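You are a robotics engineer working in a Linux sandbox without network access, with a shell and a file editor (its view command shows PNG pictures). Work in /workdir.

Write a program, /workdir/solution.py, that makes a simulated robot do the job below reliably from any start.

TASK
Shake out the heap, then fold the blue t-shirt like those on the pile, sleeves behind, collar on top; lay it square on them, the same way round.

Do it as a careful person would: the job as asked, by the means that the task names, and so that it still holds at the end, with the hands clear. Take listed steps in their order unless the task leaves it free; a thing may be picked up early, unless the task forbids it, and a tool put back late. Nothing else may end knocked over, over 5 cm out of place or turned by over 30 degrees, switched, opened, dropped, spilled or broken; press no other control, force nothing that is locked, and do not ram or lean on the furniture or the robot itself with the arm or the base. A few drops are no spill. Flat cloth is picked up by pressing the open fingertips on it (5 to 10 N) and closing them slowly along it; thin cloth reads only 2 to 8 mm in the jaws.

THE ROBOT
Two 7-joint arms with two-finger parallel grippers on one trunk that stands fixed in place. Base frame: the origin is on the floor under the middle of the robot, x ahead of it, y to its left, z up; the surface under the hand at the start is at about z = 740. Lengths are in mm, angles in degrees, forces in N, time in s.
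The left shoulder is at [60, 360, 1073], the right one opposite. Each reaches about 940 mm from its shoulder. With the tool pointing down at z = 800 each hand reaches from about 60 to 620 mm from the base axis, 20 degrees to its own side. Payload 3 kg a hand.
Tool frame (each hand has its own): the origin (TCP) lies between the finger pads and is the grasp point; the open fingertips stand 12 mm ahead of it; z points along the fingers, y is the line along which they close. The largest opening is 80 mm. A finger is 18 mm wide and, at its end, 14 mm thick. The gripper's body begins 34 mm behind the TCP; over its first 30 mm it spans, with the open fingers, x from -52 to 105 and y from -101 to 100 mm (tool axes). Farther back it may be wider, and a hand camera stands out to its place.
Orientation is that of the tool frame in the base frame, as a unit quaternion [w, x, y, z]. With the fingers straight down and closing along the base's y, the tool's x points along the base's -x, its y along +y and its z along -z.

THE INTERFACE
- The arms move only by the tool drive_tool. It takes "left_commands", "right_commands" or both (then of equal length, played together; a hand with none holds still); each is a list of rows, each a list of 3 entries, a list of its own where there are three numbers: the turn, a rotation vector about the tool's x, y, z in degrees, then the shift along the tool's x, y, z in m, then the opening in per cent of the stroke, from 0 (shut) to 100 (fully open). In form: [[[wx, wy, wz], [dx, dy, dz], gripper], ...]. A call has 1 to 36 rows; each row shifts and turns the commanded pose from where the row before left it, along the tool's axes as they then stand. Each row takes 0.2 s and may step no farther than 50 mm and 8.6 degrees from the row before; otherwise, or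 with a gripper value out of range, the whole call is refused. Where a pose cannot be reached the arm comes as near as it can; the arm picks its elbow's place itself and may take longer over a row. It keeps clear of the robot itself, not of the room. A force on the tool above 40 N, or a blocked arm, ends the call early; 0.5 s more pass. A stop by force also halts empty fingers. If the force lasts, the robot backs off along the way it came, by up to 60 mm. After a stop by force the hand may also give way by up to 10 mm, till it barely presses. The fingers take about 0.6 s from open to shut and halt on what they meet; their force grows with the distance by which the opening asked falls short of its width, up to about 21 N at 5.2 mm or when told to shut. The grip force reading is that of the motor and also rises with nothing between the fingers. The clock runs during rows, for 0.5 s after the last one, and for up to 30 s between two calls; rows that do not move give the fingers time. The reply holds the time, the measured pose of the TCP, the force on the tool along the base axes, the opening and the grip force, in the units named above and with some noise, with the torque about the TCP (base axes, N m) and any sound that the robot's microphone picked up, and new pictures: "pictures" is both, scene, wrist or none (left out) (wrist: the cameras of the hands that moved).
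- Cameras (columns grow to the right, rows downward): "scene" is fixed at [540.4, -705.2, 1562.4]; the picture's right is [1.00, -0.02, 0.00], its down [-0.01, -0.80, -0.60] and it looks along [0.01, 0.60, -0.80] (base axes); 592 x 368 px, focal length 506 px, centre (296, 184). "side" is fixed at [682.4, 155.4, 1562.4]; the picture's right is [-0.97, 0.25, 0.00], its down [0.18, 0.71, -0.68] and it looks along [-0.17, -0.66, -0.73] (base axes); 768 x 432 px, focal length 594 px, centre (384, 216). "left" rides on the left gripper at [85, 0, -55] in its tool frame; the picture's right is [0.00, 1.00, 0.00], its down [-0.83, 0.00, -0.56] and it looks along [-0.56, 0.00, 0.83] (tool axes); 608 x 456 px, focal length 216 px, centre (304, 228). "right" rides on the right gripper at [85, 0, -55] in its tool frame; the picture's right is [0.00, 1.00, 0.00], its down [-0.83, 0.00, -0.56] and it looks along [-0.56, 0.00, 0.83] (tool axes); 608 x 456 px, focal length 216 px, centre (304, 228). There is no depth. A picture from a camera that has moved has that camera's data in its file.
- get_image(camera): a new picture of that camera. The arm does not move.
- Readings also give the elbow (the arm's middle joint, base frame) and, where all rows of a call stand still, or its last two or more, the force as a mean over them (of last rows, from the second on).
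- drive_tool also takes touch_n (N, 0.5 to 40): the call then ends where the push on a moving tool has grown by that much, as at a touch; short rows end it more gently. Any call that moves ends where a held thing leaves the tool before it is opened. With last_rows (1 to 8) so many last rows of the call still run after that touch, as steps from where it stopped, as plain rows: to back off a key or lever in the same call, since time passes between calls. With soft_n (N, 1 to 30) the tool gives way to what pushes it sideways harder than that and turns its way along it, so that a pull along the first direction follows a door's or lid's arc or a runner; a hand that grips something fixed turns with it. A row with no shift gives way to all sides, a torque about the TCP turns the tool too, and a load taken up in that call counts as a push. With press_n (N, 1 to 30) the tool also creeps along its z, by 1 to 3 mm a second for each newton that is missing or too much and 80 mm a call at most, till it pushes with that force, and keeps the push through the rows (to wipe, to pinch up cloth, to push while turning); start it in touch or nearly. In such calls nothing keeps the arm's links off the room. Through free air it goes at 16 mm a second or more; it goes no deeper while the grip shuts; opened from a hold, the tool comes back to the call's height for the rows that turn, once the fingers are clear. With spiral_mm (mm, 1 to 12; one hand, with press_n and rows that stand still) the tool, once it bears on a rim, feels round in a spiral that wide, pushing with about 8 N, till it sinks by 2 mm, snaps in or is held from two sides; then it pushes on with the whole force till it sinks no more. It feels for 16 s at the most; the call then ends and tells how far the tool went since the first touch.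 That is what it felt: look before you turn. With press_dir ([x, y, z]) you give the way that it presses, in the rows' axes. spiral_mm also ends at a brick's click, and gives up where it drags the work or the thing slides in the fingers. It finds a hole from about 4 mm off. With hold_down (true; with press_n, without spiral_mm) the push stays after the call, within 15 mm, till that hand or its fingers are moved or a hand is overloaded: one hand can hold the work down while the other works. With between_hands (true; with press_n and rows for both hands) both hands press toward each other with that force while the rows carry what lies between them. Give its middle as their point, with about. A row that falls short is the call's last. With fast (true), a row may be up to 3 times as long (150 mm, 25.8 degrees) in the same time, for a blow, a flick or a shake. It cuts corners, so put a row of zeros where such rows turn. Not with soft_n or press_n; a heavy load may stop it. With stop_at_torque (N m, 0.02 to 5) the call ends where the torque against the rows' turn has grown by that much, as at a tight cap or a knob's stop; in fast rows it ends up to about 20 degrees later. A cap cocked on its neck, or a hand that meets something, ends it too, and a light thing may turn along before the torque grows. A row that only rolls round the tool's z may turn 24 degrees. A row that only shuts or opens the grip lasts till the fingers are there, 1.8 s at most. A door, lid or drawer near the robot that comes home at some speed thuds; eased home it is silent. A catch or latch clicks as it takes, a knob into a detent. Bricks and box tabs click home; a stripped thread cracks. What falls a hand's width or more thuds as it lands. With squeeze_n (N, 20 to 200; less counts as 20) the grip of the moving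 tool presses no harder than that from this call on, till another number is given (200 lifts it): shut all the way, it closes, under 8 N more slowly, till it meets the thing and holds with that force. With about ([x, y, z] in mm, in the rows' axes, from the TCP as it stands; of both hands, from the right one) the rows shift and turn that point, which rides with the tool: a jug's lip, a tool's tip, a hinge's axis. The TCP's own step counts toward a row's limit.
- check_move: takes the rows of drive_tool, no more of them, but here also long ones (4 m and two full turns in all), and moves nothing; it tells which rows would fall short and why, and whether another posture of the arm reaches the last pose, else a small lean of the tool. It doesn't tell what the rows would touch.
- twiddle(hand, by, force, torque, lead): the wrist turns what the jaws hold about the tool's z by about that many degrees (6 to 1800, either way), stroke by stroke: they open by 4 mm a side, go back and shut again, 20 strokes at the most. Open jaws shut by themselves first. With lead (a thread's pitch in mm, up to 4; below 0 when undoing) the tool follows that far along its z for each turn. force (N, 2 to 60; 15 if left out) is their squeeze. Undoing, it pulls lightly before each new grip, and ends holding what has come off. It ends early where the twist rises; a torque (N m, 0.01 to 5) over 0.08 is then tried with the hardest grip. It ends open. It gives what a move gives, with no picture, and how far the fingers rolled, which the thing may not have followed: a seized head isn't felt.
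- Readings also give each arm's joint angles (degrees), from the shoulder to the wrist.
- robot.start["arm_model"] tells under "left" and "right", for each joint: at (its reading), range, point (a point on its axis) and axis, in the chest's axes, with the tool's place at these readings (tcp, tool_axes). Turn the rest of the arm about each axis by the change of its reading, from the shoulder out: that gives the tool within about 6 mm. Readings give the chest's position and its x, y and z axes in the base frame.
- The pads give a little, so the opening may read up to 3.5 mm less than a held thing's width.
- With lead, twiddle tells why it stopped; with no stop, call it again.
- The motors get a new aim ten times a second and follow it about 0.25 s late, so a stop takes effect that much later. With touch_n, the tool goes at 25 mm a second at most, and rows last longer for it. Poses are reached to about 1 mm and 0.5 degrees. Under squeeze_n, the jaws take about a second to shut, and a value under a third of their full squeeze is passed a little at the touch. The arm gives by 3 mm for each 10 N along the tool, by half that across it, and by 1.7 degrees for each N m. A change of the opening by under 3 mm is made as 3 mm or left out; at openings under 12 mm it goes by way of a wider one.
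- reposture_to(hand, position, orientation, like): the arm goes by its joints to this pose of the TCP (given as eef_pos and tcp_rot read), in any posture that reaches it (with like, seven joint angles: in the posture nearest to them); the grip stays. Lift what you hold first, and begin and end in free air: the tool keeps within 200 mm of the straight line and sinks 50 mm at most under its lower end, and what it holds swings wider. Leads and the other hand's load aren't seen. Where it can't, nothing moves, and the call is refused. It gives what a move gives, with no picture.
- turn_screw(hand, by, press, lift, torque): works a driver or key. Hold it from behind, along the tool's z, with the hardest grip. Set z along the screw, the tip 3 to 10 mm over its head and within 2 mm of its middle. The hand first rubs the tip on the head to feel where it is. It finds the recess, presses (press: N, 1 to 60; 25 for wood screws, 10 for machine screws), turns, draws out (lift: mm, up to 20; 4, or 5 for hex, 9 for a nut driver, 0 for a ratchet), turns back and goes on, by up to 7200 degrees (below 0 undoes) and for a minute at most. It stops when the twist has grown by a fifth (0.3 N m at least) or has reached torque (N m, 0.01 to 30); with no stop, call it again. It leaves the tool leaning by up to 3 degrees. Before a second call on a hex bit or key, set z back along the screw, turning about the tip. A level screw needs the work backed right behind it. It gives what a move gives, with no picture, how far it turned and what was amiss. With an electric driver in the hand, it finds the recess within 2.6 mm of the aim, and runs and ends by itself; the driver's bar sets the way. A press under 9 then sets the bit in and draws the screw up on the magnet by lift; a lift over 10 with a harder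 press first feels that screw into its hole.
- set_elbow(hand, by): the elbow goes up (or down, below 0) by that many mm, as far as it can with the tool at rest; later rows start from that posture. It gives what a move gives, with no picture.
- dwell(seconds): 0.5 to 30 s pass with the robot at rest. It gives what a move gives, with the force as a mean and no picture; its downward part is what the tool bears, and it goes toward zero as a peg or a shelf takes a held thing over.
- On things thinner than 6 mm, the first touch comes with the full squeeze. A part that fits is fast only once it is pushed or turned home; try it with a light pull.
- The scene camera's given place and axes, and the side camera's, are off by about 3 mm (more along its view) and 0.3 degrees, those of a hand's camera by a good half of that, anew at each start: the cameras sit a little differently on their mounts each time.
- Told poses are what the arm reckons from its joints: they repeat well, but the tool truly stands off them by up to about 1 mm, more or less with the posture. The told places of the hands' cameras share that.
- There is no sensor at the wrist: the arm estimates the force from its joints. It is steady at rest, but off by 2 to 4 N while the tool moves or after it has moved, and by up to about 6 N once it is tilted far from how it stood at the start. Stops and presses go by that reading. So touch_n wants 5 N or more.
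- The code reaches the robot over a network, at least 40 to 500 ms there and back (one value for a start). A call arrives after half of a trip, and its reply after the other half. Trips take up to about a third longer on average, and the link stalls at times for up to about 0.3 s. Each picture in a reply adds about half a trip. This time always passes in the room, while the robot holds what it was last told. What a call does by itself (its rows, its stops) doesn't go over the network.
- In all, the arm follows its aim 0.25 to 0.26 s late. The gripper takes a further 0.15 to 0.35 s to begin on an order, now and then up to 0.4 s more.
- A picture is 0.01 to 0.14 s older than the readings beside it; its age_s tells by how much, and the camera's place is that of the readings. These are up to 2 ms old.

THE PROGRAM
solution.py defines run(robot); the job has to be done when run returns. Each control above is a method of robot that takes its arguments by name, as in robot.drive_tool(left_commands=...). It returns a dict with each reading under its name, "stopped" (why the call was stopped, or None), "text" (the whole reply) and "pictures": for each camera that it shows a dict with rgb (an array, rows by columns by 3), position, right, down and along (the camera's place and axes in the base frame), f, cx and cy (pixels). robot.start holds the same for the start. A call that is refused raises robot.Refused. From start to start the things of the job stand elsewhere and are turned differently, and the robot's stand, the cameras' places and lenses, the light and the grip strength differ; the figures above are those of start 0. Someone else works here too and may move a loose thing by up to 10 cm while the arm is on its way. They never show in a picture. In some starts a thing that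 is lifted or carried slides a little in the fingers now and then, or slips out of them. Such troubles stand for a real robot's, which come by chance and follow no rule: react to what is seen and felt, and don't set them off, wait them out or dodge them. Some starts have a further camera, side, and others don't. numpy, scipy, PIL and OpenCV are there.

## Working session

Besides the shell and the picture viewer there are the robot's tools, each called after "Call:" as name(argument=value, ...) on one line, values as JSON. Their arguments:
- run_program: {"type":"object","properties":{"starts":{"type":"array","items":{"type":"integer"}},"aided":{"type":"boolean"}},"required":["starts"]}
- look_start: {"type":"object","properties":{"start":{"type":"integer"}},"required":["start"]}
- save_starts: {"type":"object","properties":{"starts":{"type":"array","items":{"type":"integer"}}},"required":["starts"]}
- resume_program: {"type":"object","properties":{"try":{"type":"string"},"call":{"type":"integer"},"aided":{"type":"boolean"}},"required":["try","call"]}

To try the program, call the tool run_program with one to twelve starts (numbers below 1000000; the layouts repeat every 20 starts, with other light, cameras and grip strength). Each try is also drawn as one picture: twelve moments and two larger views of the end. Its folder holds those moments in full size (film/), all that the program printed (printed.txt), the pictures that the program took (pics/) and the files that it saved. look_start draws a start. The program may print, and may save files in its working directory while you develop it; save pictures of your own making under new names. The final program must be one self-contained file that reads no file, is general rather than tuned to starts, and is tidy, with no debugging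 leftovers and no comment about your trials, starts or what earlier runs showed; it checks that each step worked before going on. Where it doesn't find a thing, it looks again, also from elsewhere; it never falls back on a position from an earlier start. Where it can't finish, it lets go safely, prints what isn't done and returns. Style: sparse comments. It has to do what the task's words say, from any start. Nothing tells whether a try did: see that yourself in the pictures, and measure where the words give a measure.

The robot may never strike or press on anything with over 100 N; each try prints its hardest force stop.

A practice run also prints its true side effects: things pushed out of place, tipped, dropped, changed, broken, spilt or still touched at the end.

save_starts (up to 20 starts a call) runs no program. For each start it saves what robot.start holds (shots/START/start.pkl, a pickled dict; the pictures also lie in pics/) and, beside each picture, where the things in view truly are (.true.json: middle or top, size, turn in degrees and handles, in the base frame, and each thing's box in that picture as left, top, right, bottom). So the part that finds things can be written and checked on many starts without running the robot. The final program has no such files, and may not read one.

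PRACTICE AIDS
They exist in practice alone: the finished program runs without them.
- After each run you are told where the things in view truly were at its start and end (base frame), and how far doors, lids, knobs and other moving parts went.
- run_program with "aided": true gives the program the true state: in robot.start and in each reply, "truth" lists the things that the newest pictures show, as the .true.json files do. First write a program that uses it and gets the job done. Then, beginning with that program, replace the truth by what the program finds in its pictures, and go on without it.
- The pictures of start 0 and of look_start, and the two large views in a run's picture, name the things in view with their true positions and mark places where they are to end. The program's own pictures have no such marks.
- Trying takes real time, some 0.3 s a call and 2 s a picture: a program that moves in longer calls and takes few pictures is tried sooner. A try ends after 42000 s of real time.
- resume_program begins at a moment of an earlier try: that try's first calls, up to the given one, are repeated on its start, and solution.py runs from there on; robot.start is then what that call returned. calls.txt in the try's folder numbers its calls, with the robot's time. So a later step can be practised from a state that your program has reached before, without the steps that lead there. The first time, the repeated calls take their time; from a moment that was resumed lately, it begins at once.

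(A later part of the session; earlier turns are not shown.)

Call:
run_program(starts=[249,272,293,314,338,357,370,395,407,436,444,462], aided=true)

```text
start 249: the program ran to its end; ended at 0 s after 0 calls; force stops 0; side effects: none; picture: runs/010_start249/film.png
truly, at the start (base frame, mm): blue t-shirt middle [653.0, -291.0, 772.0], its own corners (two of the hem, then the upper outer ends) [[574.0, -295.0, 741.0], [646.0, -286.0, 741.0], [702.0, -389.0, 741.0], [598.0, -214.0, 741.0]], the middle of its top edge [737.0, -313.0, 745.0], 20% lying open; folded pink t-shirt middle [617.0, 133.0, 771.0], turned -79.0 degrees; folded yellow t-shirt middle [620.0, 140.0, 750.0], turned -80.0 degrees
truly, at the end (base frame, mm): blue t-shirt middle [653.0, -291.0, 772.0], its own corners (two of the hem, then the upper outer ends) [[574.0, -295.0, 741.0], [646.0, -286.0, 741.0], [702.0, -389.0, 741.0], [598.0, -214.0, 741.0]], the middle of its top edge [737.0, -313.0, 745.0], 20% lying open; folded pink t-shirt middle [617.0, 133.0, 771.0], turned -79.0 degrees; folded yellow t-shirt middle [620.0, 140.0, 750.0], turned -80.0 degrees
Traceback (most recent call last):
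  File "solution.py", line 955, in run
    _run(robot)
    ~~~~^^^^^^^
  File "solution.py", line 928, in run
    done = getattr(robot, 'first', lambda job: 0)(job)  #dev
TypeError: Robot.__getattr__.<locals>.call() takes 0 positional arguments but 1 was given

start 272: the program ran to its end; ended at 0 s after 0 calls; force stops 0; side effects: none; picture: runs/010_start272/film.png
truly, at the start (base frame, mm): blue t-shirt middle [647.0, -209.0, 772.0], its own corners (two of the hem, then the upper outer ends) [[726.0, -205.0, 741.0], [654.0, -214.0, 741.0], [598.0, -111.0, 741.0], [702.0, -286.0, 741.0]], the middle of its top edge [563.0, -187.0, 745.0], 21% lying open; folded pink t-shirt middle [592.0, 178.0, 771.0], turned -94.0 degrees; folded yellow t-shirt middle [594.0, 175.0, 750.0], turned -95.0 degrees
truly, at the end (base frame, mm): blue t-shirt middle [647.0, -209.0, 772.0], its own corners (two of the hem, then the upper outer ends) [[726.0, -205.0, 741.0], [654.0, -214.0, 741.0], [598.0, -111.0, 741.0], [702.0, -286.0, 741.0]], the middle of its top edge [563.0, -187.0, 745.0], 21% lying open; folded pink t-shirt middle [592.0, 178.0, 771.0], turned -94.0 degrees; folded yellow t-shirt middle [594.0, 175.0, 750.0], turned -95.0 degrees
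Traceback (most recent call last):
  File "solution.py", line 955, in run
    _run(robot)
    ~~~~^^^^^^^
  File "solution.py", line 928, in run
    done = getattr(robot, 'first', lambda job: 0)(job)  #dev
TypeError: Robot.__getattr__.<locals>.call() takes 0 positional arguments but 1 was given

start 293: the program ran to its end; ended at 0 s after 0 calls; force stops 0; side effects: none; picture: runs/010_start293/film.png
truly, at the start (base frame, mm): blue t-shirt middle [647.0, -309.0, 772.0], its own corners (two of the hem, then the upper outer ends) [[726.0, -305.0, 741.0], [654.0, -314.0, 741.0], [598.0, -211.0, 741.0], [702.0, -386.0, 741.0]], the middle of its top edge [563.0, -287.0, 745.0], 21% lying open; folded pink t-shirt middle [624.0, 120.0, 771.0], turned -114.0 degrees; folded yellow t-shirt middle [624.0, 124.0, 750.0], turned -115.0 degrees; washing basket middle [908.0, 80.0, 770.0], turned -90.0 degrees
truly, at the end (base frame, mm): blue t-shirt middle [647.0, -309.0, 772.0], its own corners (two of the hem, then the upper outer ends) [[726.0, -305.0, 741.0], [654.0, -314.0, 741.0], [598.0, -211.0, 741.0], [702.0, -386.0, 741.0]], the middle of its top edge [563.0, -287.0, 745.0], 21% lying open; folded pink t-shirt middle [624.0, 120.0, 771.0], turned -114.0 degrees; folded yellow t-shirt middle [624.0, 124.0, 750.0], turned -115.0 degrees; washing basket middle [908.0, 80.0, 770.0], turned -90.0 degrees
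Traceback (most recent call last):
  File "solution.py", line 955, in run
    _run(robot)
    ~~~~^^^^^^^
  File "solution.py", line 928, in run
    done = getattr(robot, 'first', lambda job: 0)(job)  #dev
TypeError: Robot.__getattr__.<locals>.call() takes 0 positional arguments but 1 was given

start 314: the program ran to its end; ended at 0 s after 0 calls; force stops 0; side effects: none; picture: runs/010_start314/film.png
truly, at the start (base frame, mm): blue t-shirt middle [650.0, -313.0, 775.0], its own corners (two of the hem, then the upper outer ends) [[643.0, -357.0, 741.0], [623.0, -307.0, 742.0], [640.0, -197.0, 741.0], [708.0, -353.0, 741.0]], the middle of its top edge [651.0, -283.0, 796.0], 18% lying open; folded pink t-shirt middle [626.0, 113.0, 771.0], turned -99.0 degrees; folded yellow t-shirt middle [628.0, 106.0, 750.0], turned -100.0 degrees
truly, at the end (base frame, mm): blue t-shirt middle [650.0, -313.0, 775.0], its own corners (two of the hem, then the upper outer ends) [[643.0, -357.0, 741.0], [623.0, -307.0, 742.0], [640.0, -197.0, 741.0], [708.0, -353.0, 741.0]], the middle of its top edge [651.0, -283.0, 796.0], 18% lying open; folded pink t-shirt middle [626.0, 113.0, 771.0], turned -99.0 degrees; folded yellow t-shirt middle [628.0, 106.0, 750.0], turned -100.0 degrees
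Traceback (most recent call last):
  File "solution.py", line 955, in run
    _run(robot)
    ~~~~^^^^^^^
  File "solution.py", line 928, in run
    done = getattr(robot, 'first', lambda job: 0)(job)  #dev
TypeError: Robot.__getattr__.<locals>.call() takes 0 positional arguments but 1 was given

start 338: the program ran to its end; ended at 0 s after 0 calls; force stops 0; side effects: none; picture: runs/010_start338/film.png
truly, at the start (base frame, mm): blue t-shirt middle [650.0, -287.0, 775.0], its own corners (two of the hem, then the upper outer ends) [[657.0, -243.0, 741.0], [677.0, -293.0, 742.0], [659.0, -403.0, 741.0], [592.0, -247.0, 741.0]], the middle of its top edge [649.0, -317.0, 796.0], 19% lying open; folded pink t-shirt middle [623.0, 99.0, 771.0], turned -87.0 degrees; folded yellow t-shirt middle [627.0, 102.0, 750.0], turned -88.0 degrees; washing basket middle [893.0, 95.0, 770.0], turned -90.0 degrees
truly, at the end (base frame, mm): blue t-shirt middle [650.0, -287.0, 775.0], its own corners (two of the hem, then the upper outer ends) [[657.0, -243.0, 741.0], [677.0, -293.0, 742.0], [659.0, -403.0, 741.0], [592.0, -247.0, 741.0]], the middle of its top edge [649.0, -317.0, 796.0], 19% lying open; folded pink t-shirt middle [623.0, 99.0, 771.0], turned -87.0 degrees; folded yellow t-shirt middle [627.0, 102.0, 750.0], turned -88.0 degrees; washing basket middle [893.0, 95.0, 770.0], turned -90.0 degrees
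Traceback (most recent call last):
  File "solution.py", line 955, in run
    _run(robot)
    ~~~~^^^^^^^
  File "solution.py", line 928, in run
    done = getattr(robot, 'first', lambda job: 0)(job)  #dev
TypeError: Robot.__getattr__.<locals>.call() takes 0 positional arguments but 1 was given

start 357: the program ran to its end; ended at 0 s after 0 calls; force stops 0; side effects: none; picture: runs/010_start357/film.png
truly, at the start (base frame, mm): blue t-shirt middle [650.0, -287.0, 775.0], its own corners (two of the hem, then the upper outer ends) [[657.0, -243.0, 741.0], [677.0, -293.0, 742.0], [659.0, -403.0, 741.0], [592.0, -247.0, 741.0]], the middle of its top edge [649.0, -317.0, 796.0], 19% lying open; folded pink t-shirt middle [599.0, 133.0, 771.0], turned -107.0 degrees; folded yellow t-shirt middle [600.0, 132.0, 750.0], turned -108.0 degrees
truly, at the end (base frame, mm): blue t-shirt middle [650.0, -287.0, 775.0], its own corners (two of the hem, then the upper outer ends) [[657.0, -243.0, 741.0], [677.0, -293.0, 742.0], [659.0, -403.0, 741.0], [592.0, -247.0, 741.0]], the middle of its top edge [649.0, -317.0, 796.0], 19% lying open; folded pink t-shirt middle [599.0, 133.0, 771.0], turned -107.0 degrees; folded yellow t-shirt middle [600.0, 132.0, 750.0], turned -108.0 degrees
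Traceback (most recent call last):
  File "solution.py", line 955, in run
    _run(robot)
    ~~~~^^^^^^^
  File "solution.py", line 928, in run
    done = getattr(robot, 'first', lambda job: 0)(job)  #dev
TypeError: Robot.__getattr__.<locals>.call() takes 0 positional arguments but 1 was given

start 370: the program ran to its end; ended at 0 s after 0 calls; force stops 0; side effects: none; picture: runs/010_start370/film.png
truly, at the start (base frame, mm): blue t-shirt middle [647.0, -259.0, 772.0], its own corners (two of the hem, then the upper outer ends) [[726.0, -255.0, 741.0], [654.0, -264.0, 741.0], [598.0, -161.0, 741.0], [702.0, -336.0, 741.0]], the middle of its top edge [563.0, -237.0, 745.0], 21% lying open; folded pink t-shirt middle [613.0, 167.0, 771.0], turned -81.0 degrees; folded yellow t-shirt middle [616.0, 174.0, 750.0], turned -82.0 degrees
truly, at the end (base frame, mm): blue t-shirt middle [647.0, -259.0, 772.0], its own corners (two of the hem, then the upper outer ends) [[726.0, -255.0, 741.0], [654.0, -264.0, 741.0], [598.0, -161.0, 741.0], [702.0, -336.0, 741.0]], the middle of its top edge [563.0, -237.0, 745.0], 21% lying open; folded pink t-shirt middle [613.0, 167.0, 771.0], turned -81.0 degrees; folded yellow t-shirt middle [616.0, 174.0, 750.0], turned -82.0 degrees
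Traceback (most recent call last):
  File "solution.py", line 955, in run
    _run(robot)
    ~~~~^^^^^^^
  File "solution.py", line 928, in run
    done = getattr(robot, 'first', lambda job: 0)(job)  #dev
TypeError: Robot.__getattr__.<locals>.call() takes 0 positional arguments but 1 was given

start 395: the program ran to its end; ended at 0 s after 0 calls; force stops 0; side effects: none; picture: runs/010_start395/film.png
truly, at the start (base frame, mm): blue t-shirt middle [650.0, -263.0, 775.0], its own corners (two of the hem, then the upper outer ends) [[643.0, -307.0, 741.0], [623.0, -257.0, 742.0], [640.0, -148.0, 741.0], [708.0, -303.0, 741.0]], the middle of its top edge [651.0, -234.0, 796.0], 18% lying open; folded pink t-shirt middle [624.0, 167.0, 771.0], turned -112.0 degrees; folded yellow t-shirt middle [624.0, 169.0, 750.0], turned -113.0 degrees
truly, at the end (base frame, mm): blue t-shirt middle [650.0, -263.0, 775.0], its own corners (two of the hem, then the upper outer ends) [[643.0, -307.0, 741.0], [623.0, -257.0, 742.0], [640.0, -148.0, 741.0], [708.0, -303.0, 741.0]], the middle of its top edge [651.0, -234.0, 796.0], 18% lying open; folded pink t-shirt middle [624.0, 167.0, 771.0], turned -112.0 degrees; folded yellow t-shirt middle [624.0, 169.0, 750.0], turned -113.0 degrees
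Traceback (most recent call last):
  File "solution.py", line 955, in run
    _run(robot)
    ~~~~^^^^^^^
  File "solution.py", line 928, in run
    done = getattr(robot, 'first', lambda job: 0)(job)  #dev
TypeError: Robot.__getattr__.<locals>.call() takes 0 positional arguments but 1 was given

start 407: the program ran to its end; ended at 0 s after 0 calls; force stops 0; side effects: none; picture: runs/010_start407/film.png
truly, at the start (base frame, mm): blue t-shirt middle [650.0, -237.0, 775.0], its own corners (two of the hem, then the upper outer ends) [[657.0, -193.0, 741.0], [677.0, -243.0, 742.0], [659.0, -353.0, 741.0], [592.0, -197.0, 741.0]], the middle of its top edge [649.0, -267.0, 796.0], 19% lying open; folded pink t-shirt middle [589.0, 181.0, 771.0], turned -85.0 degrees; folded yellow t-shirt middle [594.0, 185.0, 750.0], turned -86.0 degrees
truly, at the end (base frame, mm): blue t-shirt middle [650.0, -237.0, 775.0], its own corners (two of the hem, then the upper outer ends) [[657.0, -193.0, 741.0], [677.0, -243.0, 742.0], [659.0, -353.0, 741.0], [592.0, -197.0, 741.0]], the middle of its top edge [649.0, -267.0, 796.0], 19% lying open; folded pink t-shirt middle [589.0, 181.0, 771.0], turned -85.0 degrees; folded yellow t-shirt middle [594.0, 185.0, 750.0], turned -86.0 degrees
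Traceback (most recent call last):
  File "solution.py", line 955, in run
    _run(robot)
    ~~~~^^^^^^^
  File "solution.py", line 928, in run
    done = getattr(robot, 'first', lambda job: 0)(job)  #dev
TypeError: Robot.__getattr__.<locals>.call() takes 0 positional arguments but 1 was given

start 436: the program ran to its end; ended at 0 s after 0 calls; force stops 0; side effects: none; picture: runs/010_start436/film.png
truly, at the start (base frame, mm): blue t-shirt middle [650.0, -313.0, 775.0], its own corners (two of the hem, then the upper outer ends) [[643.0, -357.0, 741.0], [623.0, -307.0, 742.0], [640.0, -197.0, 741.0], [708.0, -353.0, 741.0]], the middle of its top edge [651.0, -283.0, 796.0], 18% lying open; folded pink t-shirt middle [596.0, 108.0, 771.0], turned -60.0 degrees; folded yellow t-shirt middle [597.0, 106.0, 750.0], turned -61.0 degrees; washing basket middle [880.0, 101.0, 770.0], turned -87.0 degrees
truly, at the end (base frame, mm): blue t-shirt middle [650.0, -313.0, 775.0], its own corners (two of the hem, then the upper outer ends) [[643.0, -357.0, 741.0], [623.0, -307.0, 742.0], [640.0, -197.0, 741.0], [708.0, -353.0, 741.0]], the middle of its top edge [651.0, -283.0, 796.0], 18% lying open; folded pink t-shirt middle [596.0, 108.0, 771.0], turned -60.0 degrees; folded yellow t-shirt middle [597.0, 106.0, 750.0], turned -61.0 degrees; washing basket middle [880.0, 101.0, 770.0], turned -87.0 degrees
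Traceback (most recent call last):
  File "solution.py", line 955, in run
    _run(robot)
    ~~~~^^^^^^^
  File "solution.py", line 928, in run
    done = getattr(robot, 'first', lambda job: 0)(job)  #dev
TypeError: Robot.__getattr__.<locals>.call() takes 0 positional arguments but 1 was given

start 444: the program ran to its end; ended at 0 s after 0 calls; force stops 0; side effects: none; picture: runs/010_start444/film.png
truly, at the start (base frame, mm): blue t-shirt middle [650.0, -313.0, 775.0], its own corners (two of the hem, then the upper outer ends) [[643.0, -357.0, 741.0], [623.0, -307.0, 742.0], [640.0, -197.0, 741.0], [708.0, -353.0, 741.0]], the middle of its top edge [651.0, -283.0, 796.0], 18% lying open; folded pink t-shirt middle [597.0, 127.0, 771.0], turned -85.0 degrees; folded yellow t-shirt middle [601.0, 131.0, 750.0], turned -86.0 degrees
truly, at the end (base frame, mm): blue t-shirt middle [650.0, -313.0, 775.0], its own corners (two of the hem, then the upper outer ends) [[643.0, -357.0, 741.0], [623.0, -307.0, 742.0], [640.0, -197.0, 741.0], [708.0, -353.0, 741.0]], the middle of its top edge [651.0, -283.0, 796.0], 18% lying open; folded pink t-shirt middle [597.0, 127.0, 771.0], turned -85.0 degrees; folded yellow t-shirt middle [601.0, 131.0, 750.0], turned -86.0 degrees
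Traceback (most recent call last):
  File "solution.py", line 955, in run
    _run(robot)
    ~~~~^^^^^^^
  File "solution.py", line 928, in run
    done = getattr(robot, 'first', lambda job: 0)(job)  #dev
TypeError: Robot.__getattr__.<locals>.call() takes 0 positional arguments but 1 was given

start 462: the program ran to its end; ended at 0 s after 0 calls; force stops 0; side effects: none; picture: runs/010_start462/film.png
truly, at the start (base frame, mm): blue t-shirt middle [647.0, -309.0, 772.0], its own corners (two of the hem, then the upper outer ends) [[726.0, -305.0, 741.0], [654.0, -314.0, 741.0], [598.0, -211.0, 741.0], [702.0, -386.0, 741.0]], the middle of its top edge [563.0, -287.0, 745.0], 21% lying open; folded pink t-shirt middle [588.0, 101.0, 771.0], turned -83.0 degrees; folded yellow t-shirt middle [592.0, 107.0, 750.0], turned -84.0 degrees; washing basket middle [883.0, 106.0, 770.0], turned -88.0 degrees
truly, at the end (base frame, mm): blue t-shirt middle [647.0, -309.0, 772.0], its own corners (two of the hem, then the upper outer ends) [[726.0, -305.0, 741.0], [654.0, -314.0, 741.0], [598.0, -211.0, 741.0], [702.0, -386.0, 741.0]], the middle of its top edge [563.0, -287.0, 745.0], 21% lying open; folded pink t-shirt middle [588.0, 101.0, 771.0], turned -83.0 degrees; folded yellow t-shirt middle [592.0, 107.0, 750.0], turned -84.0 degrees; washing basket middle [883.0, 106.0, 770.0], turned -88.0 degrees
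Traceback (most recent call last):
  File "solution.py", line 955, in run
    _run(robot)
    ~~~~^^^^^^^
  File "solution.py", line 928, in run
    done = getattr(robot, 'first', lambda job: 0)(job)  #dev
TypeError: Robot.__getattr__.<locals>.call() takes 0 positional arguments but 1 was given
```

```bash
cd /workdir && cat dev/job.py
```

```text
# ---------------------------------------------------------------- the job

HOME = {'left': vec(605, 160, 1080, 0, 0, 0), 'right': vec(400, -300, 1180, 0, 0, 0)}
LOOKOUTS = ((400, -300), (540, -300), (400, -560), (420, -60))
LOW = TABLE + TIP + 12      # the TCP's height where a corner is let go
INSET = 14.0
TIME_LIMIT = 1500.0         # no new attempt is begun after this
SPAN = 132.0                # between the hands at an end of the folded shirt


def up(pose, height):
    return pose + vec(0, 0, height, 0, 0, 0)


class Job:
    def __init__(self, robot):
        self.arms = Arms(robot)
        self.cloth = self.pile = self.pictures = self.lane = self.frame = None
        self.tried = []
        self.shaken = False
        self.misses = 0

    # ------------------------------------------------------------ looking

    def go_look(self, poses):
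        arms = self.arms
        low = [h for h in HANDS if arms.pose[h][2] < TABLE + 120]
        pictures = arms.plan().through(*([arms.above(low, 80)] if low else []), poses).wait(1).play('wrist')['pictures']
        arms.untwist(HANDS)
        return pictures

    def survey(self, height=4.0):
        self.cloth = None
        for xy in LOOKOUTS:
            pictures = self.go_look({**HOME, 'right': vec(*xy, *HOME['right'][2:])})
            with contextlib.suppress(Mishap):
                self.cloth, self.pictures = Cloth(View(pictures['right'], TABLE + height)), pictures
                if self.cloth.whole:
                    break
        if self.cloth is None:
            raise Mishap('the shirt is not in view')
        return self.cloth

    def measure_pile(self):
        for xy in (HOME['left'][:2], (500, 40), (480, 260)):
            picture = self.go_look({**HOME, 'left': vec(*xy, *HOME['left'][2:])})['left']
            if pile := find_pile(picture):
                break
        else:
            raise Mishap('the pile is not in view')
        self.pile, basket, half = pile, find_basket(picture, pile), pile.size / 2
        self.arms.raised = lambda xy: np.where((xy > basket).all(-1), BASKET_TOP,
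                                               np.where((abs(pile.local(xy)) < half + 15).all(-1), PILE_TOP, TABLE))
        self.lane = min(-190.0, basket[1] - 125, *(pile.at(s * half[0], -half[1])[1] - 205 for s in SIDES))
        log('pile', pile.origin, pile.angle, pile.size, 'basket', basket, 'lane', self.lane)  #dev

    def look_at_pile(self):
        place = np.minimum(self.pile.origin - (20, 0), (HOME['left'][0], 300))
        return View(self.go_look({**HOME, 'left': vec(*place, *HOME['left'][2:])})['left'], PILE_TOP + 10)

    # ------------------------------------------------------------ handling

    def reaches(self, grips):
        return all(self.arms.best_lean(h, xy, LOW - 8, yaw, level=True)[1] == 0 for h, (xy, yaw) in grips.items())

    def pinch(self, grips, opening, thickness=0.0, leeway=16.0, tilt=(0, 0)):
        """Pinches the cloth at {hand: (place, yaw)}, after a last look that it still lies there."""
        arms = self.arms
        z = TABLE + TIP + 7 + thickness
        pictures = arms.plan().jaws(grips, opening).through(arms.all_at(grips, z + 95)).play('wrist')['pictures']
        for h, (xy, _) in grips.items():
            if self.cloth.shift(View(pictures[h], TABLE + 4 + thickness), xy) > leeway:
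                raise Missed('the shirt has moved')
        arms.untwist(grips)
        arms.plan().through({h: p + (0, 0, 0, 0, *tilt) for h, p in arms.all_at(grips, z, level=True).items()}).play()
        for _ in range(4):
            before = dict(arms.pose)
            arms.plan().wait(4, grips).play(press_n=8)
            if all(arms.push(h) > 5.5 or before[h][2] - arms.pose[h][2] < 1.5 for h in grips):
                break
        arms.plan().jaws(grips, 0, rows=4).play()
        self.check_hold(grips, Missed)

    def check_hold(self, hands, mishap=Mishap):
        if any(self.arms.gap(h) < 1.0 for h in hands):
            raise mishap('the cloth is not in the jaws')

    def let_go(self, hands, onward=(0, 0), rise=4.0, tilt=0):
        """Opens the jaws and leaves; going onward first wipes the curl out of the cloth's end."""
        arms, plan = self.arms, self.arms.plan()
        places = {h: (arms.pose[h][:2] + onward, arms.pose[h][3]) for h in hands}
        z = max(arms.pose[h][2] for h in hands)
        if tilt:  #dev
            plan.jaws(hands, 22, rows=3).through({h: arms.pose[h] + (0, 0, 6, 0, *(tilt * unit(onward))) for h in hands})  #dev
            plan.jaws(hands, 50).through(arms.all_at(places, z + 14, like=tilt * unit(onward)), step=25)  #dev
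        elif any(onward):
            plan.jaws(hands, 22, rows=3).through({h: up(arms.pose[h], rise) for h in hands}, ease=False)
            plan.jaws(hands, 50 if rise < 5 else 38).through(arms.all_at(places, z + rise), step=25)
        else:
            plan.jaws(hands, 50, rows=4)
        plan.through(arms.all_at(places, z + 110)).play()

    def put_down(self):
        """Lays whatever is still held on the free part of the table."""
        arms = self.arms
        shut = [h for h in HANDS if arms.grip[h] == 0]
        lifted = [h for h in shut if arms.gap(h) >= 1.0 and arms.pose[h][2] > PILE_TOP + 60]
        if lifted:
            hand = lifted[-1]
            other = HANDS[hand == 'left']
            arms.plan().jaws([other], 50, rows=4).through(arms.above(HANDS, 30), {other: HOME[other]}).play()
            yaw, y = (-90, self.lane + 20) if hand == 'left' else (90, self.lane - 100)
            arms.plan().through({other: HOME[other] + (0, -200 * (hand == 'left'), 0, 0, 0, 0)},
                                *({hand: arms.at(hand, vec(x, y), z, yaw)} for x, z in ((380, 1230), (440, 1000), (600, LOW + 30)))).play()
            shut = [hand]
        if shut:
            self.tried = [arms.pose[h][:2] for h in shut]
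            self.let_go(shut)

    def shake(self, hands):
        rest = {h: self.arms.pose[h] for h in hands}
        plan = self.arms.plan()
        for poses in ({h: up(p, 70) for h, p in rest.items()}, rest) * 2:
            plan.through(poses, step=140, ease=False).wait(1)
        plan.play(fast=True)
        self.check_hold(hands)

    def line(self):
        """The middle between the hands, their distance, and the direction from the right to the left one."""
        left, right = (self.arms.pose[h][:2] for h in HANDS)
        return (left + right) / 2, norm(left - right), 90 + wrap(bearing(left - right) - 90)

    def pair(self, centre, z, span, azimuth=90.0, like=(0, 0)):
        """Poses of both hands, turned along with the line between them."""
        turn = azimuth - self.line()[2]
        return self.arms.all_at({h: (centre + s * span / 2 * heading(azimuth), self.arms.pose[h][3] + turn)
                                 for h, s in zip(HANDS, (1, -1))}, z, like=like)

    def hoist(self, centre, z, span, azimuth=90.0):
        """The way up from where the hands are, turning as they rise."""
        start, gap, angle = self.line()
        z0 = self.arms.pose['right'][2]
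        return [self.pair(start + (centre - start) * k ** 2, z0 + (z - z0) * k, gap + (span - gap) * k,
                          angle + (azimuth - angle) * k) for k in (.25, .5, .75, 1)]

    @staticmethod
    def two_grips(left, right):
        azimuth = 90 + wrap(bearing(left - right) - 90)
        return {'left': (left, azimuth - 180), 'right': (right, azimuth)}

    def corner_grips(self, corners, inset):
        left, right = sorted(corners, key=lambda p: -p[1])
        return self.two_grips(*(p - inset * self.cloth.corner(p)[1] for p in (left, right)))

    # ------------------------------------------------------------ shaking out

    def open_heap(self, cuffs):
        """Shakes the shirt out by a corner, drags it out long and takes its far end with the other hand."""
        arms = self.arms
        self.cloth = cloth = Cloth(*self.cloth.views, View(self.pictures['left']))

        def grip(p):
            out = cloth.corner(p)[1]
            return p - 18 * out, wrap(bearing(out), 90)

        tips = cuffs + sorted(cloth.edge[::3], key=lambda p: cloth.corner(p)[0] - norm(p - cloth.centre) / 1000
                              + (p[0] > 700) + .3 * any(norm(p - q) < 60 for q in self.tried))
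        tip = next((p for p in tips if self.reaches({'right': grip(p)})), None)
        if tip is None:
            raise Mishap('the shirt is out of reach')
        snap('heap', cloth, dots=[tip])  #dev
        place, yaw = grip(tip)
        self.tried = [tip]
        self.pinch({'right': (place, yaw)}, 36, leeway=25)
        yaw = -90 if heading(yaw) @ (tip - place) > 0 else 90
        arms.plan().through(arms.above(['right'], 120), {'right': vec(410, -70, 1270, yaw, 0, 0)}).play()
        self.shake(['right'])
        self.shaken = True
        arms.plan().wait(2).through({'right': vec(450, -690, LOW + 10, yaw, 0, 0)}).play()
        self.check_hold(['right'])

        picture = arms.plan().through({'left': vec(420, -150, 1020, -70, 0, 0)}).wait(1).play('wrist')['pictures']['left']
        self.cloth = cloth = Cloth(View(picture, TABLE + 8))
        tip = cloth.edge[np.argmax(norm(cloth.edge - arms.pose['right'][:2]))]
        snap('dragged', cloth, dots=[tip])  #dev
        out = cloth.corner(tip, 50)[1]
        grips = {'left': (tip - 14 * out, np.clip(bearing(out), 45, 135) - 180)}
        if not self.reaches(grips):
            raise Mishap('the shirt did not fall open')
        self.pinch(grips, 35, leeway=25)
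        self.lay_wide(self.line()[1] + 10)

    def lay_wide(self, span):
        """Shakes what both hands hold by its far ends and lays it down, away from the robot."""
        y = self.lane + 140 - span / 2
        self.arms.plan().through(*self.hoist(vec(300, y), 1130, span)).play()
        self.shake(HANDS)
        self.arms.plan().wait(2).through(*(self.pair(vec(x, y), z, span)
                                           for x, z in ((330, 1060), (600, 795), (650, LOW)))).play()
        self.tried = [self.arms.pose[h][:2] for h in HANDS]
        self.let_go(HANDS)

    def lay_by_hem(self, grips, inset):
        """Lays the shirt on its front, the collar toward the robot."""
        arms, span = self.arms, 2 * (HALF[0, 0] - inset)
        self.pinch(grips, 34)
        for _ in range(2):
            arms.plan().through(*self.hoist(vec(235, self.lane), 1210, span)).play()
            self.shake(HANDS)
            pictures = arms.plan().wait(3).through(self.pair(vec(540, self.lane), 890, span)).play('wrist')['pictures']
            if not any(View(pictures[h]).shows_print(vec(420, self.lane)) for h in HANDS):
                break
            self.change_hands(span, inset)
        else:
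            raise Mishap('the shirt would not turn over')
        arms.plan().through(*(self.pair(vec(x, self.lane), z, span) for x, z in ((635, 790), (670, LOW)))).play()
        self.let_go(HANDS)

    def change_hands(self, span, inset):
        """Puts the hem down crosswise and takes each corner with the other hand."""
        arms, azimuth = self.arms, -10.0
        end = vec(450, self.lane + 120)
        start = end - 130 * heading(azimuth + 90)
        arms.plan().through(*self.hoist(start, 1180, span, azimuth)).play()
        arms.plan().through(self.pair(start, 880, span, azimuth), self.pair(end, LOW, span, azimuth)).play()
        places = [arms.pose[h][:2] for h in HANDS]
        self.let_go(HANDS)
        cloth = self.survey()
        frame = Frame(end, azimuth)
        far, near = (cloth.extreme(p, unit(vec(s, 1) @ frame.axes), 60) for p, s in zip(places, (1, -1)))
        snap('crosswise', cloth, dots=[far, near])  #dev
        if far is None or near is None:
            raise Mishap('the hem is not where it was laid')
        self.pinch(self.two_grips(*(p - inset * vec(s, 1) @ frame.axes for p, s in ((near, -1), (far, 1)))), 34)

    def clear_pile(self):
        """Takes the shirt off the pile, if it lies there."""
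        arms, view = self.arms, self.look_at_pile()
        places = GRID[(cv2.erode(view.blue.astype('u1'), disc(8)) > 0) & (abs(self.pile.local(GRID)) < self.pile.size / 2).all(-1)]
        if len(places):
            self.cloth = Cloth(view)
            place = places[np.argmin(norm(places - self.pile.at(85 - 30 * self.misses, 0)))]
            self.pinch({'left': (place, -90)}, 30, thickness=PILE_TOP + 8 - TABLE, leeway=math.inf)
            arms.plan().through(arms.above(['left'], 200), {'left': vec(450, 0, 1230, -90, 0, 0)}).play()
            self.shake(['left'])
            self.put_down()

    def spread(self):
        """Works on the shirt till it lies flat on its front, and sets its frame, with the axis toward the hem."""
        if self.pile:
            self.clear_pile()
        self.measure_pile()
        while self.arms.reply['time'] < TIME_LIMIT:
            cloth = self.survey()
            self.frame = frame = flat_frame(cloth) if self.shaken else None
            if frame and abs(frame.angle) < 15 and norm(frame.origin - (490, self.lane)) < 70 \
                    and not cloth.views[0].shows_print(frame.at(-75, 0)):
                snap('flat', cloth, [[frame.at(-v, u) for u, v in SHAPE]])  #dev
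                return
            layout = Layout(cloth)
            hem, cuffs = (layout.hem(), layout.cuffs()) if self.shaken and layout.error < 18 else (None, [])
            log('layout', layout.error, hem is not None, len(cuffs))  #dev
            snap('layout', cloth, [layout.place(SHAPE_EDGE)], hem or cuffs)  #dev
            inset = INSET + 4 * self.misses
            if hem and layout.error < 15 and self.reaches(grips := self.corner_grips(hem, inset * 1.4)):
                self.lay_by_hem(grips, inset)
            elif len(cuffs) == 2 and norm(cuffs[0] - cuffs[1]) > 220 and self.reaches(grips := self.corner_grips(cuffs, inset + 4)):
                self.pinch(grips, 36)
                self.lay_wide(430)
            else:
                self.open_heap(cuffs)
        raise Mishap('the shirt would not lie flat')

    # ------------------------------------------------------------ folding

    def find_tip(self, near, out, radius):
        cloth, frame = self.survey(), self.frame
        snap('side', cloth, [[frame.at(a * 210, b * 89) for a, b in ((1, 1), (1, -1), (-1, -1), (-1, 1))]])  #dev
        tip = cloth.extreme(frame.at(*near), unit(out @ frame.axes), radius)
        if tip is None or abs(cloth.outside(np.array([frame.at(-207, s * 50) for s in SIDES]))).max() > 28:
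            raise Mishap('the shirt no longer lies as it was spread')
        return tip

    def turn_over(self, place, to, wipe, rise):
        arms, yaw = self.arms, self.frame.angle
        self.pinch({'right': (place, yaw)}, 28)
        height = .4 * norm(to - place)
        way = [arms.at('right', place + (to - place) * (1 - math.cos(a)) / 2, LOW + 3 + height * math.sin(a), yaw)
               for a in np.linspace(0, math.pi, 9)[1:]]
        arms.plan().through(*({'right': p} for p in way), step=32).play()
        self.check_hold(['right'])
        if rise > 5 and VAR % 2: return self.let_go(['right'], (wipe + 12) * unit(to - place), rise, 20)  #dev
        self.let_go(['right'], wipe * unit(to - place), rise)

    def fold_hem(self, side):
        """Turns a hem corner onto the middle of the back; the second one is let go above the first."""
        frame, inset = self.frame, INSET + 4 * self.misses
        u, v = frame.local(self.find_tip((210, side * 160), vec(1, side), 60)) - (inset + 2, side * inset)
        travel, wipe, rise = (112, 40, 4) if side > 0 else (118, 25, 14)
        self.turn_over(frame.at(u, v), frame.at(u - 4, v - side * (travel - 8 * self.misses)), wipe, rise)

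    def fold_sleeve(self, side):
        """Turns a sleeve across the back, so far that the shirt gets the pile's width."""
        frame, width = self.frame, self.pile.size[1] - 10
        cuff = self.find_tip((-90, side * 230), vec(0, side), 75)
        fill, out = self.cloth.corner(cuff)
        u, v = frame.local(cuff - (17 + 4 * self.misses) * out)
        slack = max(0, 222 - side * v) / 2 * (fill < .33)     # cloth that a pleat gives up when pulled
        half, wipe, rise = width / 2 - 1, 50, 4
        if side < 0:
            p = frame.local(self.cloth.edge)
            half, wipe, rise = np.clip(width - p[abs(p[:, 0] + 40) < 60, 1].max(), half - 8, half + 8), 35, 16
        log('sleeve', side, u, v, slack, half)  #dev
        self.turn_over(frame.at(u, v), frame.at(u - 12, side * (2 * half - slack) - v), wipe, rise)

    def measure_folded(self, length, height):
        box = Box(self.survey(height).edge, self.frame.angle)
        snap('strip' if length > 300 else 'half', self.cloth)  #dev
        log('box', box.origin, box.angle, box.size, box.bulge)  #dev
        if (abs(box.size - (length, self.pile.size[1] - 6)) > (35, 26)).any() or box.bulge > 22:
            raise Mishap('the folds are not neat')
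        p = box.local(self.cloth.edge)
        u = np.median(p[(p[:, 0] > 0) & (abs(p[:, 1]) < 60), 0])
        sides = p[abs(p[:, 0] - u + 28) < 8, 1]
        return box, Frame(box.at(u, (sides.min() + sides.max()) / 2), box.angle)

    def end_grips(self, frame, along):
        return self.two_grips(frame.at(along, SPAN / 2), frame.at(along, -SPAN / 2))

    def carry(self, frame, way, pictures='none', step=32):
        """Moves the pair of hands through (along, height of the TCP) in the frame."""
        poses = (self.pair(frame.at(u, 0), z, SPAN, frame.angle + 90) for u, z in way)
        reply = self.arms.plan().through(*poses, step=step).play(pictures)
        self.check_hold(HANDS)
        return reply

    def fold_half(self):
        """Lays the hem on the shoulders."""
        strip, hem = self.measure_folded(430, 8)
        inset = 18 + 6 * self.misses
        self.pinch(self.end_grips(hem, -inset), 36, thickness=4, leeway=25)
        pictures = self.carry(hem, [(-inset - back, LOW + z) for back, z in ((10, 70), (25, 140), (50, 200))], 'wrist')['pictures']
        p = strip.local(Cloth(*(View(pictures[h]) for h in HANDS)).edge)
        neck = p[:, 0].min()
        sides = p[abs(p[:, 0] - neck - 60) < 10, 1]
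        log('neck', neck, (sides.min() + sides.max()) / 2, -strip.size[0] / 2)  #dev
        goal = Frame(strip.at(neck + 28 + inset, (sides.min() + sides.max()) / 2), strip.angle)
        self.carry(goal, [(u, LOW + z) for u, z in ((190, 190), (110, 140), (40, 75), (0, 12))])
        self.let_go(HANDS, -35 * strip.axes[0])

    def stack(self):
        """Takes the folded shirt by its fold and lays it on the pile, its underside up."""
        pack, fold = self.measure_folded(220, 14)
        pile = self.pile = find_pile(self.pictures['left']) or self.pile
        inset = 14 + 5 * self.misses
        hang, top, goal = pack.size[0] - inset, PILE_TOP + TIP, inset + 6 - pack.size[0] / 2
        self.pinch(self.end_grips(fold, -inset), 40, thickness=8, leeway=25, tilt=-5 * pack.axes[0])
        self.carry(fold, [(-inset - back, LOW + z) for back, z in ((10, 70), (45, 160), (70, hang + 80))])
        seen = find_pile(self.carry(pile, [(0, top + hang + 45)], 'wrist')['pictures']['left'], pile)
        log('pile again', seen and pile.local(seen.origin), seen and seen.angle - pile.angle, seen and seen.size)  #dev
        if seen and (norm(seen.origin - pile.origin) > 12 or abs(seen.angle - pile.angle) > 6):
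            pile = self.pile = seen
        self.carry(pile, [(goal + hang + 20, top + hang + 25)])
        self.carry(pile, [(goal + u, top + z) for u, z in ((hang + 10, hang - 5), (hang - 38, hang - 35), (90, 100), (30, 42), (0, 18))], step=25)
        self.let_go(HANDS)

    def inspect(self):
        view, pile = self.look_at_pile(), self.pile
        cloth = Cloth(view)
        p = pile.local(cloth.edge)
        beyond = np.array([p.max(0), -p.min(0)]) - pile.size / 2
        sides = Box.sides(p)[1]
        motif = pile.local(GRID[view.yellow & (cv2.erode(cloth.mask, disc(4)) > 0)])
        snap('end', cloth, [[pile.at(*(pile.size / 2 * c)) for c in ((1, 1), (1, -1), (-1, -1), (-1, 1))]])  #dev
        log('end', beyond, np.ptp(sides, axis=0), cloth.area / np.ptp(p, axis=0).prod() * 100, len(motif), motif.mean(0))  #dev
        if len(motif) < 100 or motif[:, 0].mean() > 0:
            raise Mishap('the collar is not on top')
        if beyond.max() > 18 or beyond.min() < -22 or abs(beyond.sum(0)).max() > 25 or np.ptp(sides, axis=0).max() > 24:
            raise Mishap('the shirt does not lie square on the pile')


def run(robot):
    job = Job(robot)
    steps = [job.spread, *(partial(fold, side) for side in (1, -1) for fold in (job.fold_hem, job.fold_sleeve)),
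             job.fold_half, job.stack, job.inspect]
    done, trouble = 0, None
    done = getattr(robot, 'first', lambda job: 0)(job)  #dev
    for _ in range(80):
        try:
            job.put_down()
            if done == len(steps):
                return
            if done == 0 and job.arms.reply['time'] > TIME_LIMIT:
                break
            steps[done]()
            done, job.misses = done + 1, 0
        except (Mishap, robot.Refused, ValueError) as mishap:
            log('MISHAP', type(mishap).__name__, mishap)  #dev
            if isinstance(mishap, ValueError): log(traceback.format_exc())  #dev
            if done and not isinstance(mishap, Missed) and P.get('once'): return  #dev
            trouble = mishap
            done, job.misses = (done, job.misses + 1) if isinstance(mishap, Missed) and job.misses < 2 else (0, 0)
    with contextlib.suppress(Mishap, robot.Refused):
        job.arms.plan().jaws(HANDS, 50, rows=4).play()
        job.go_look(HOME)
    print(f'Not done: the shirt is not folded neatly on the pile ({trouble}).')
```

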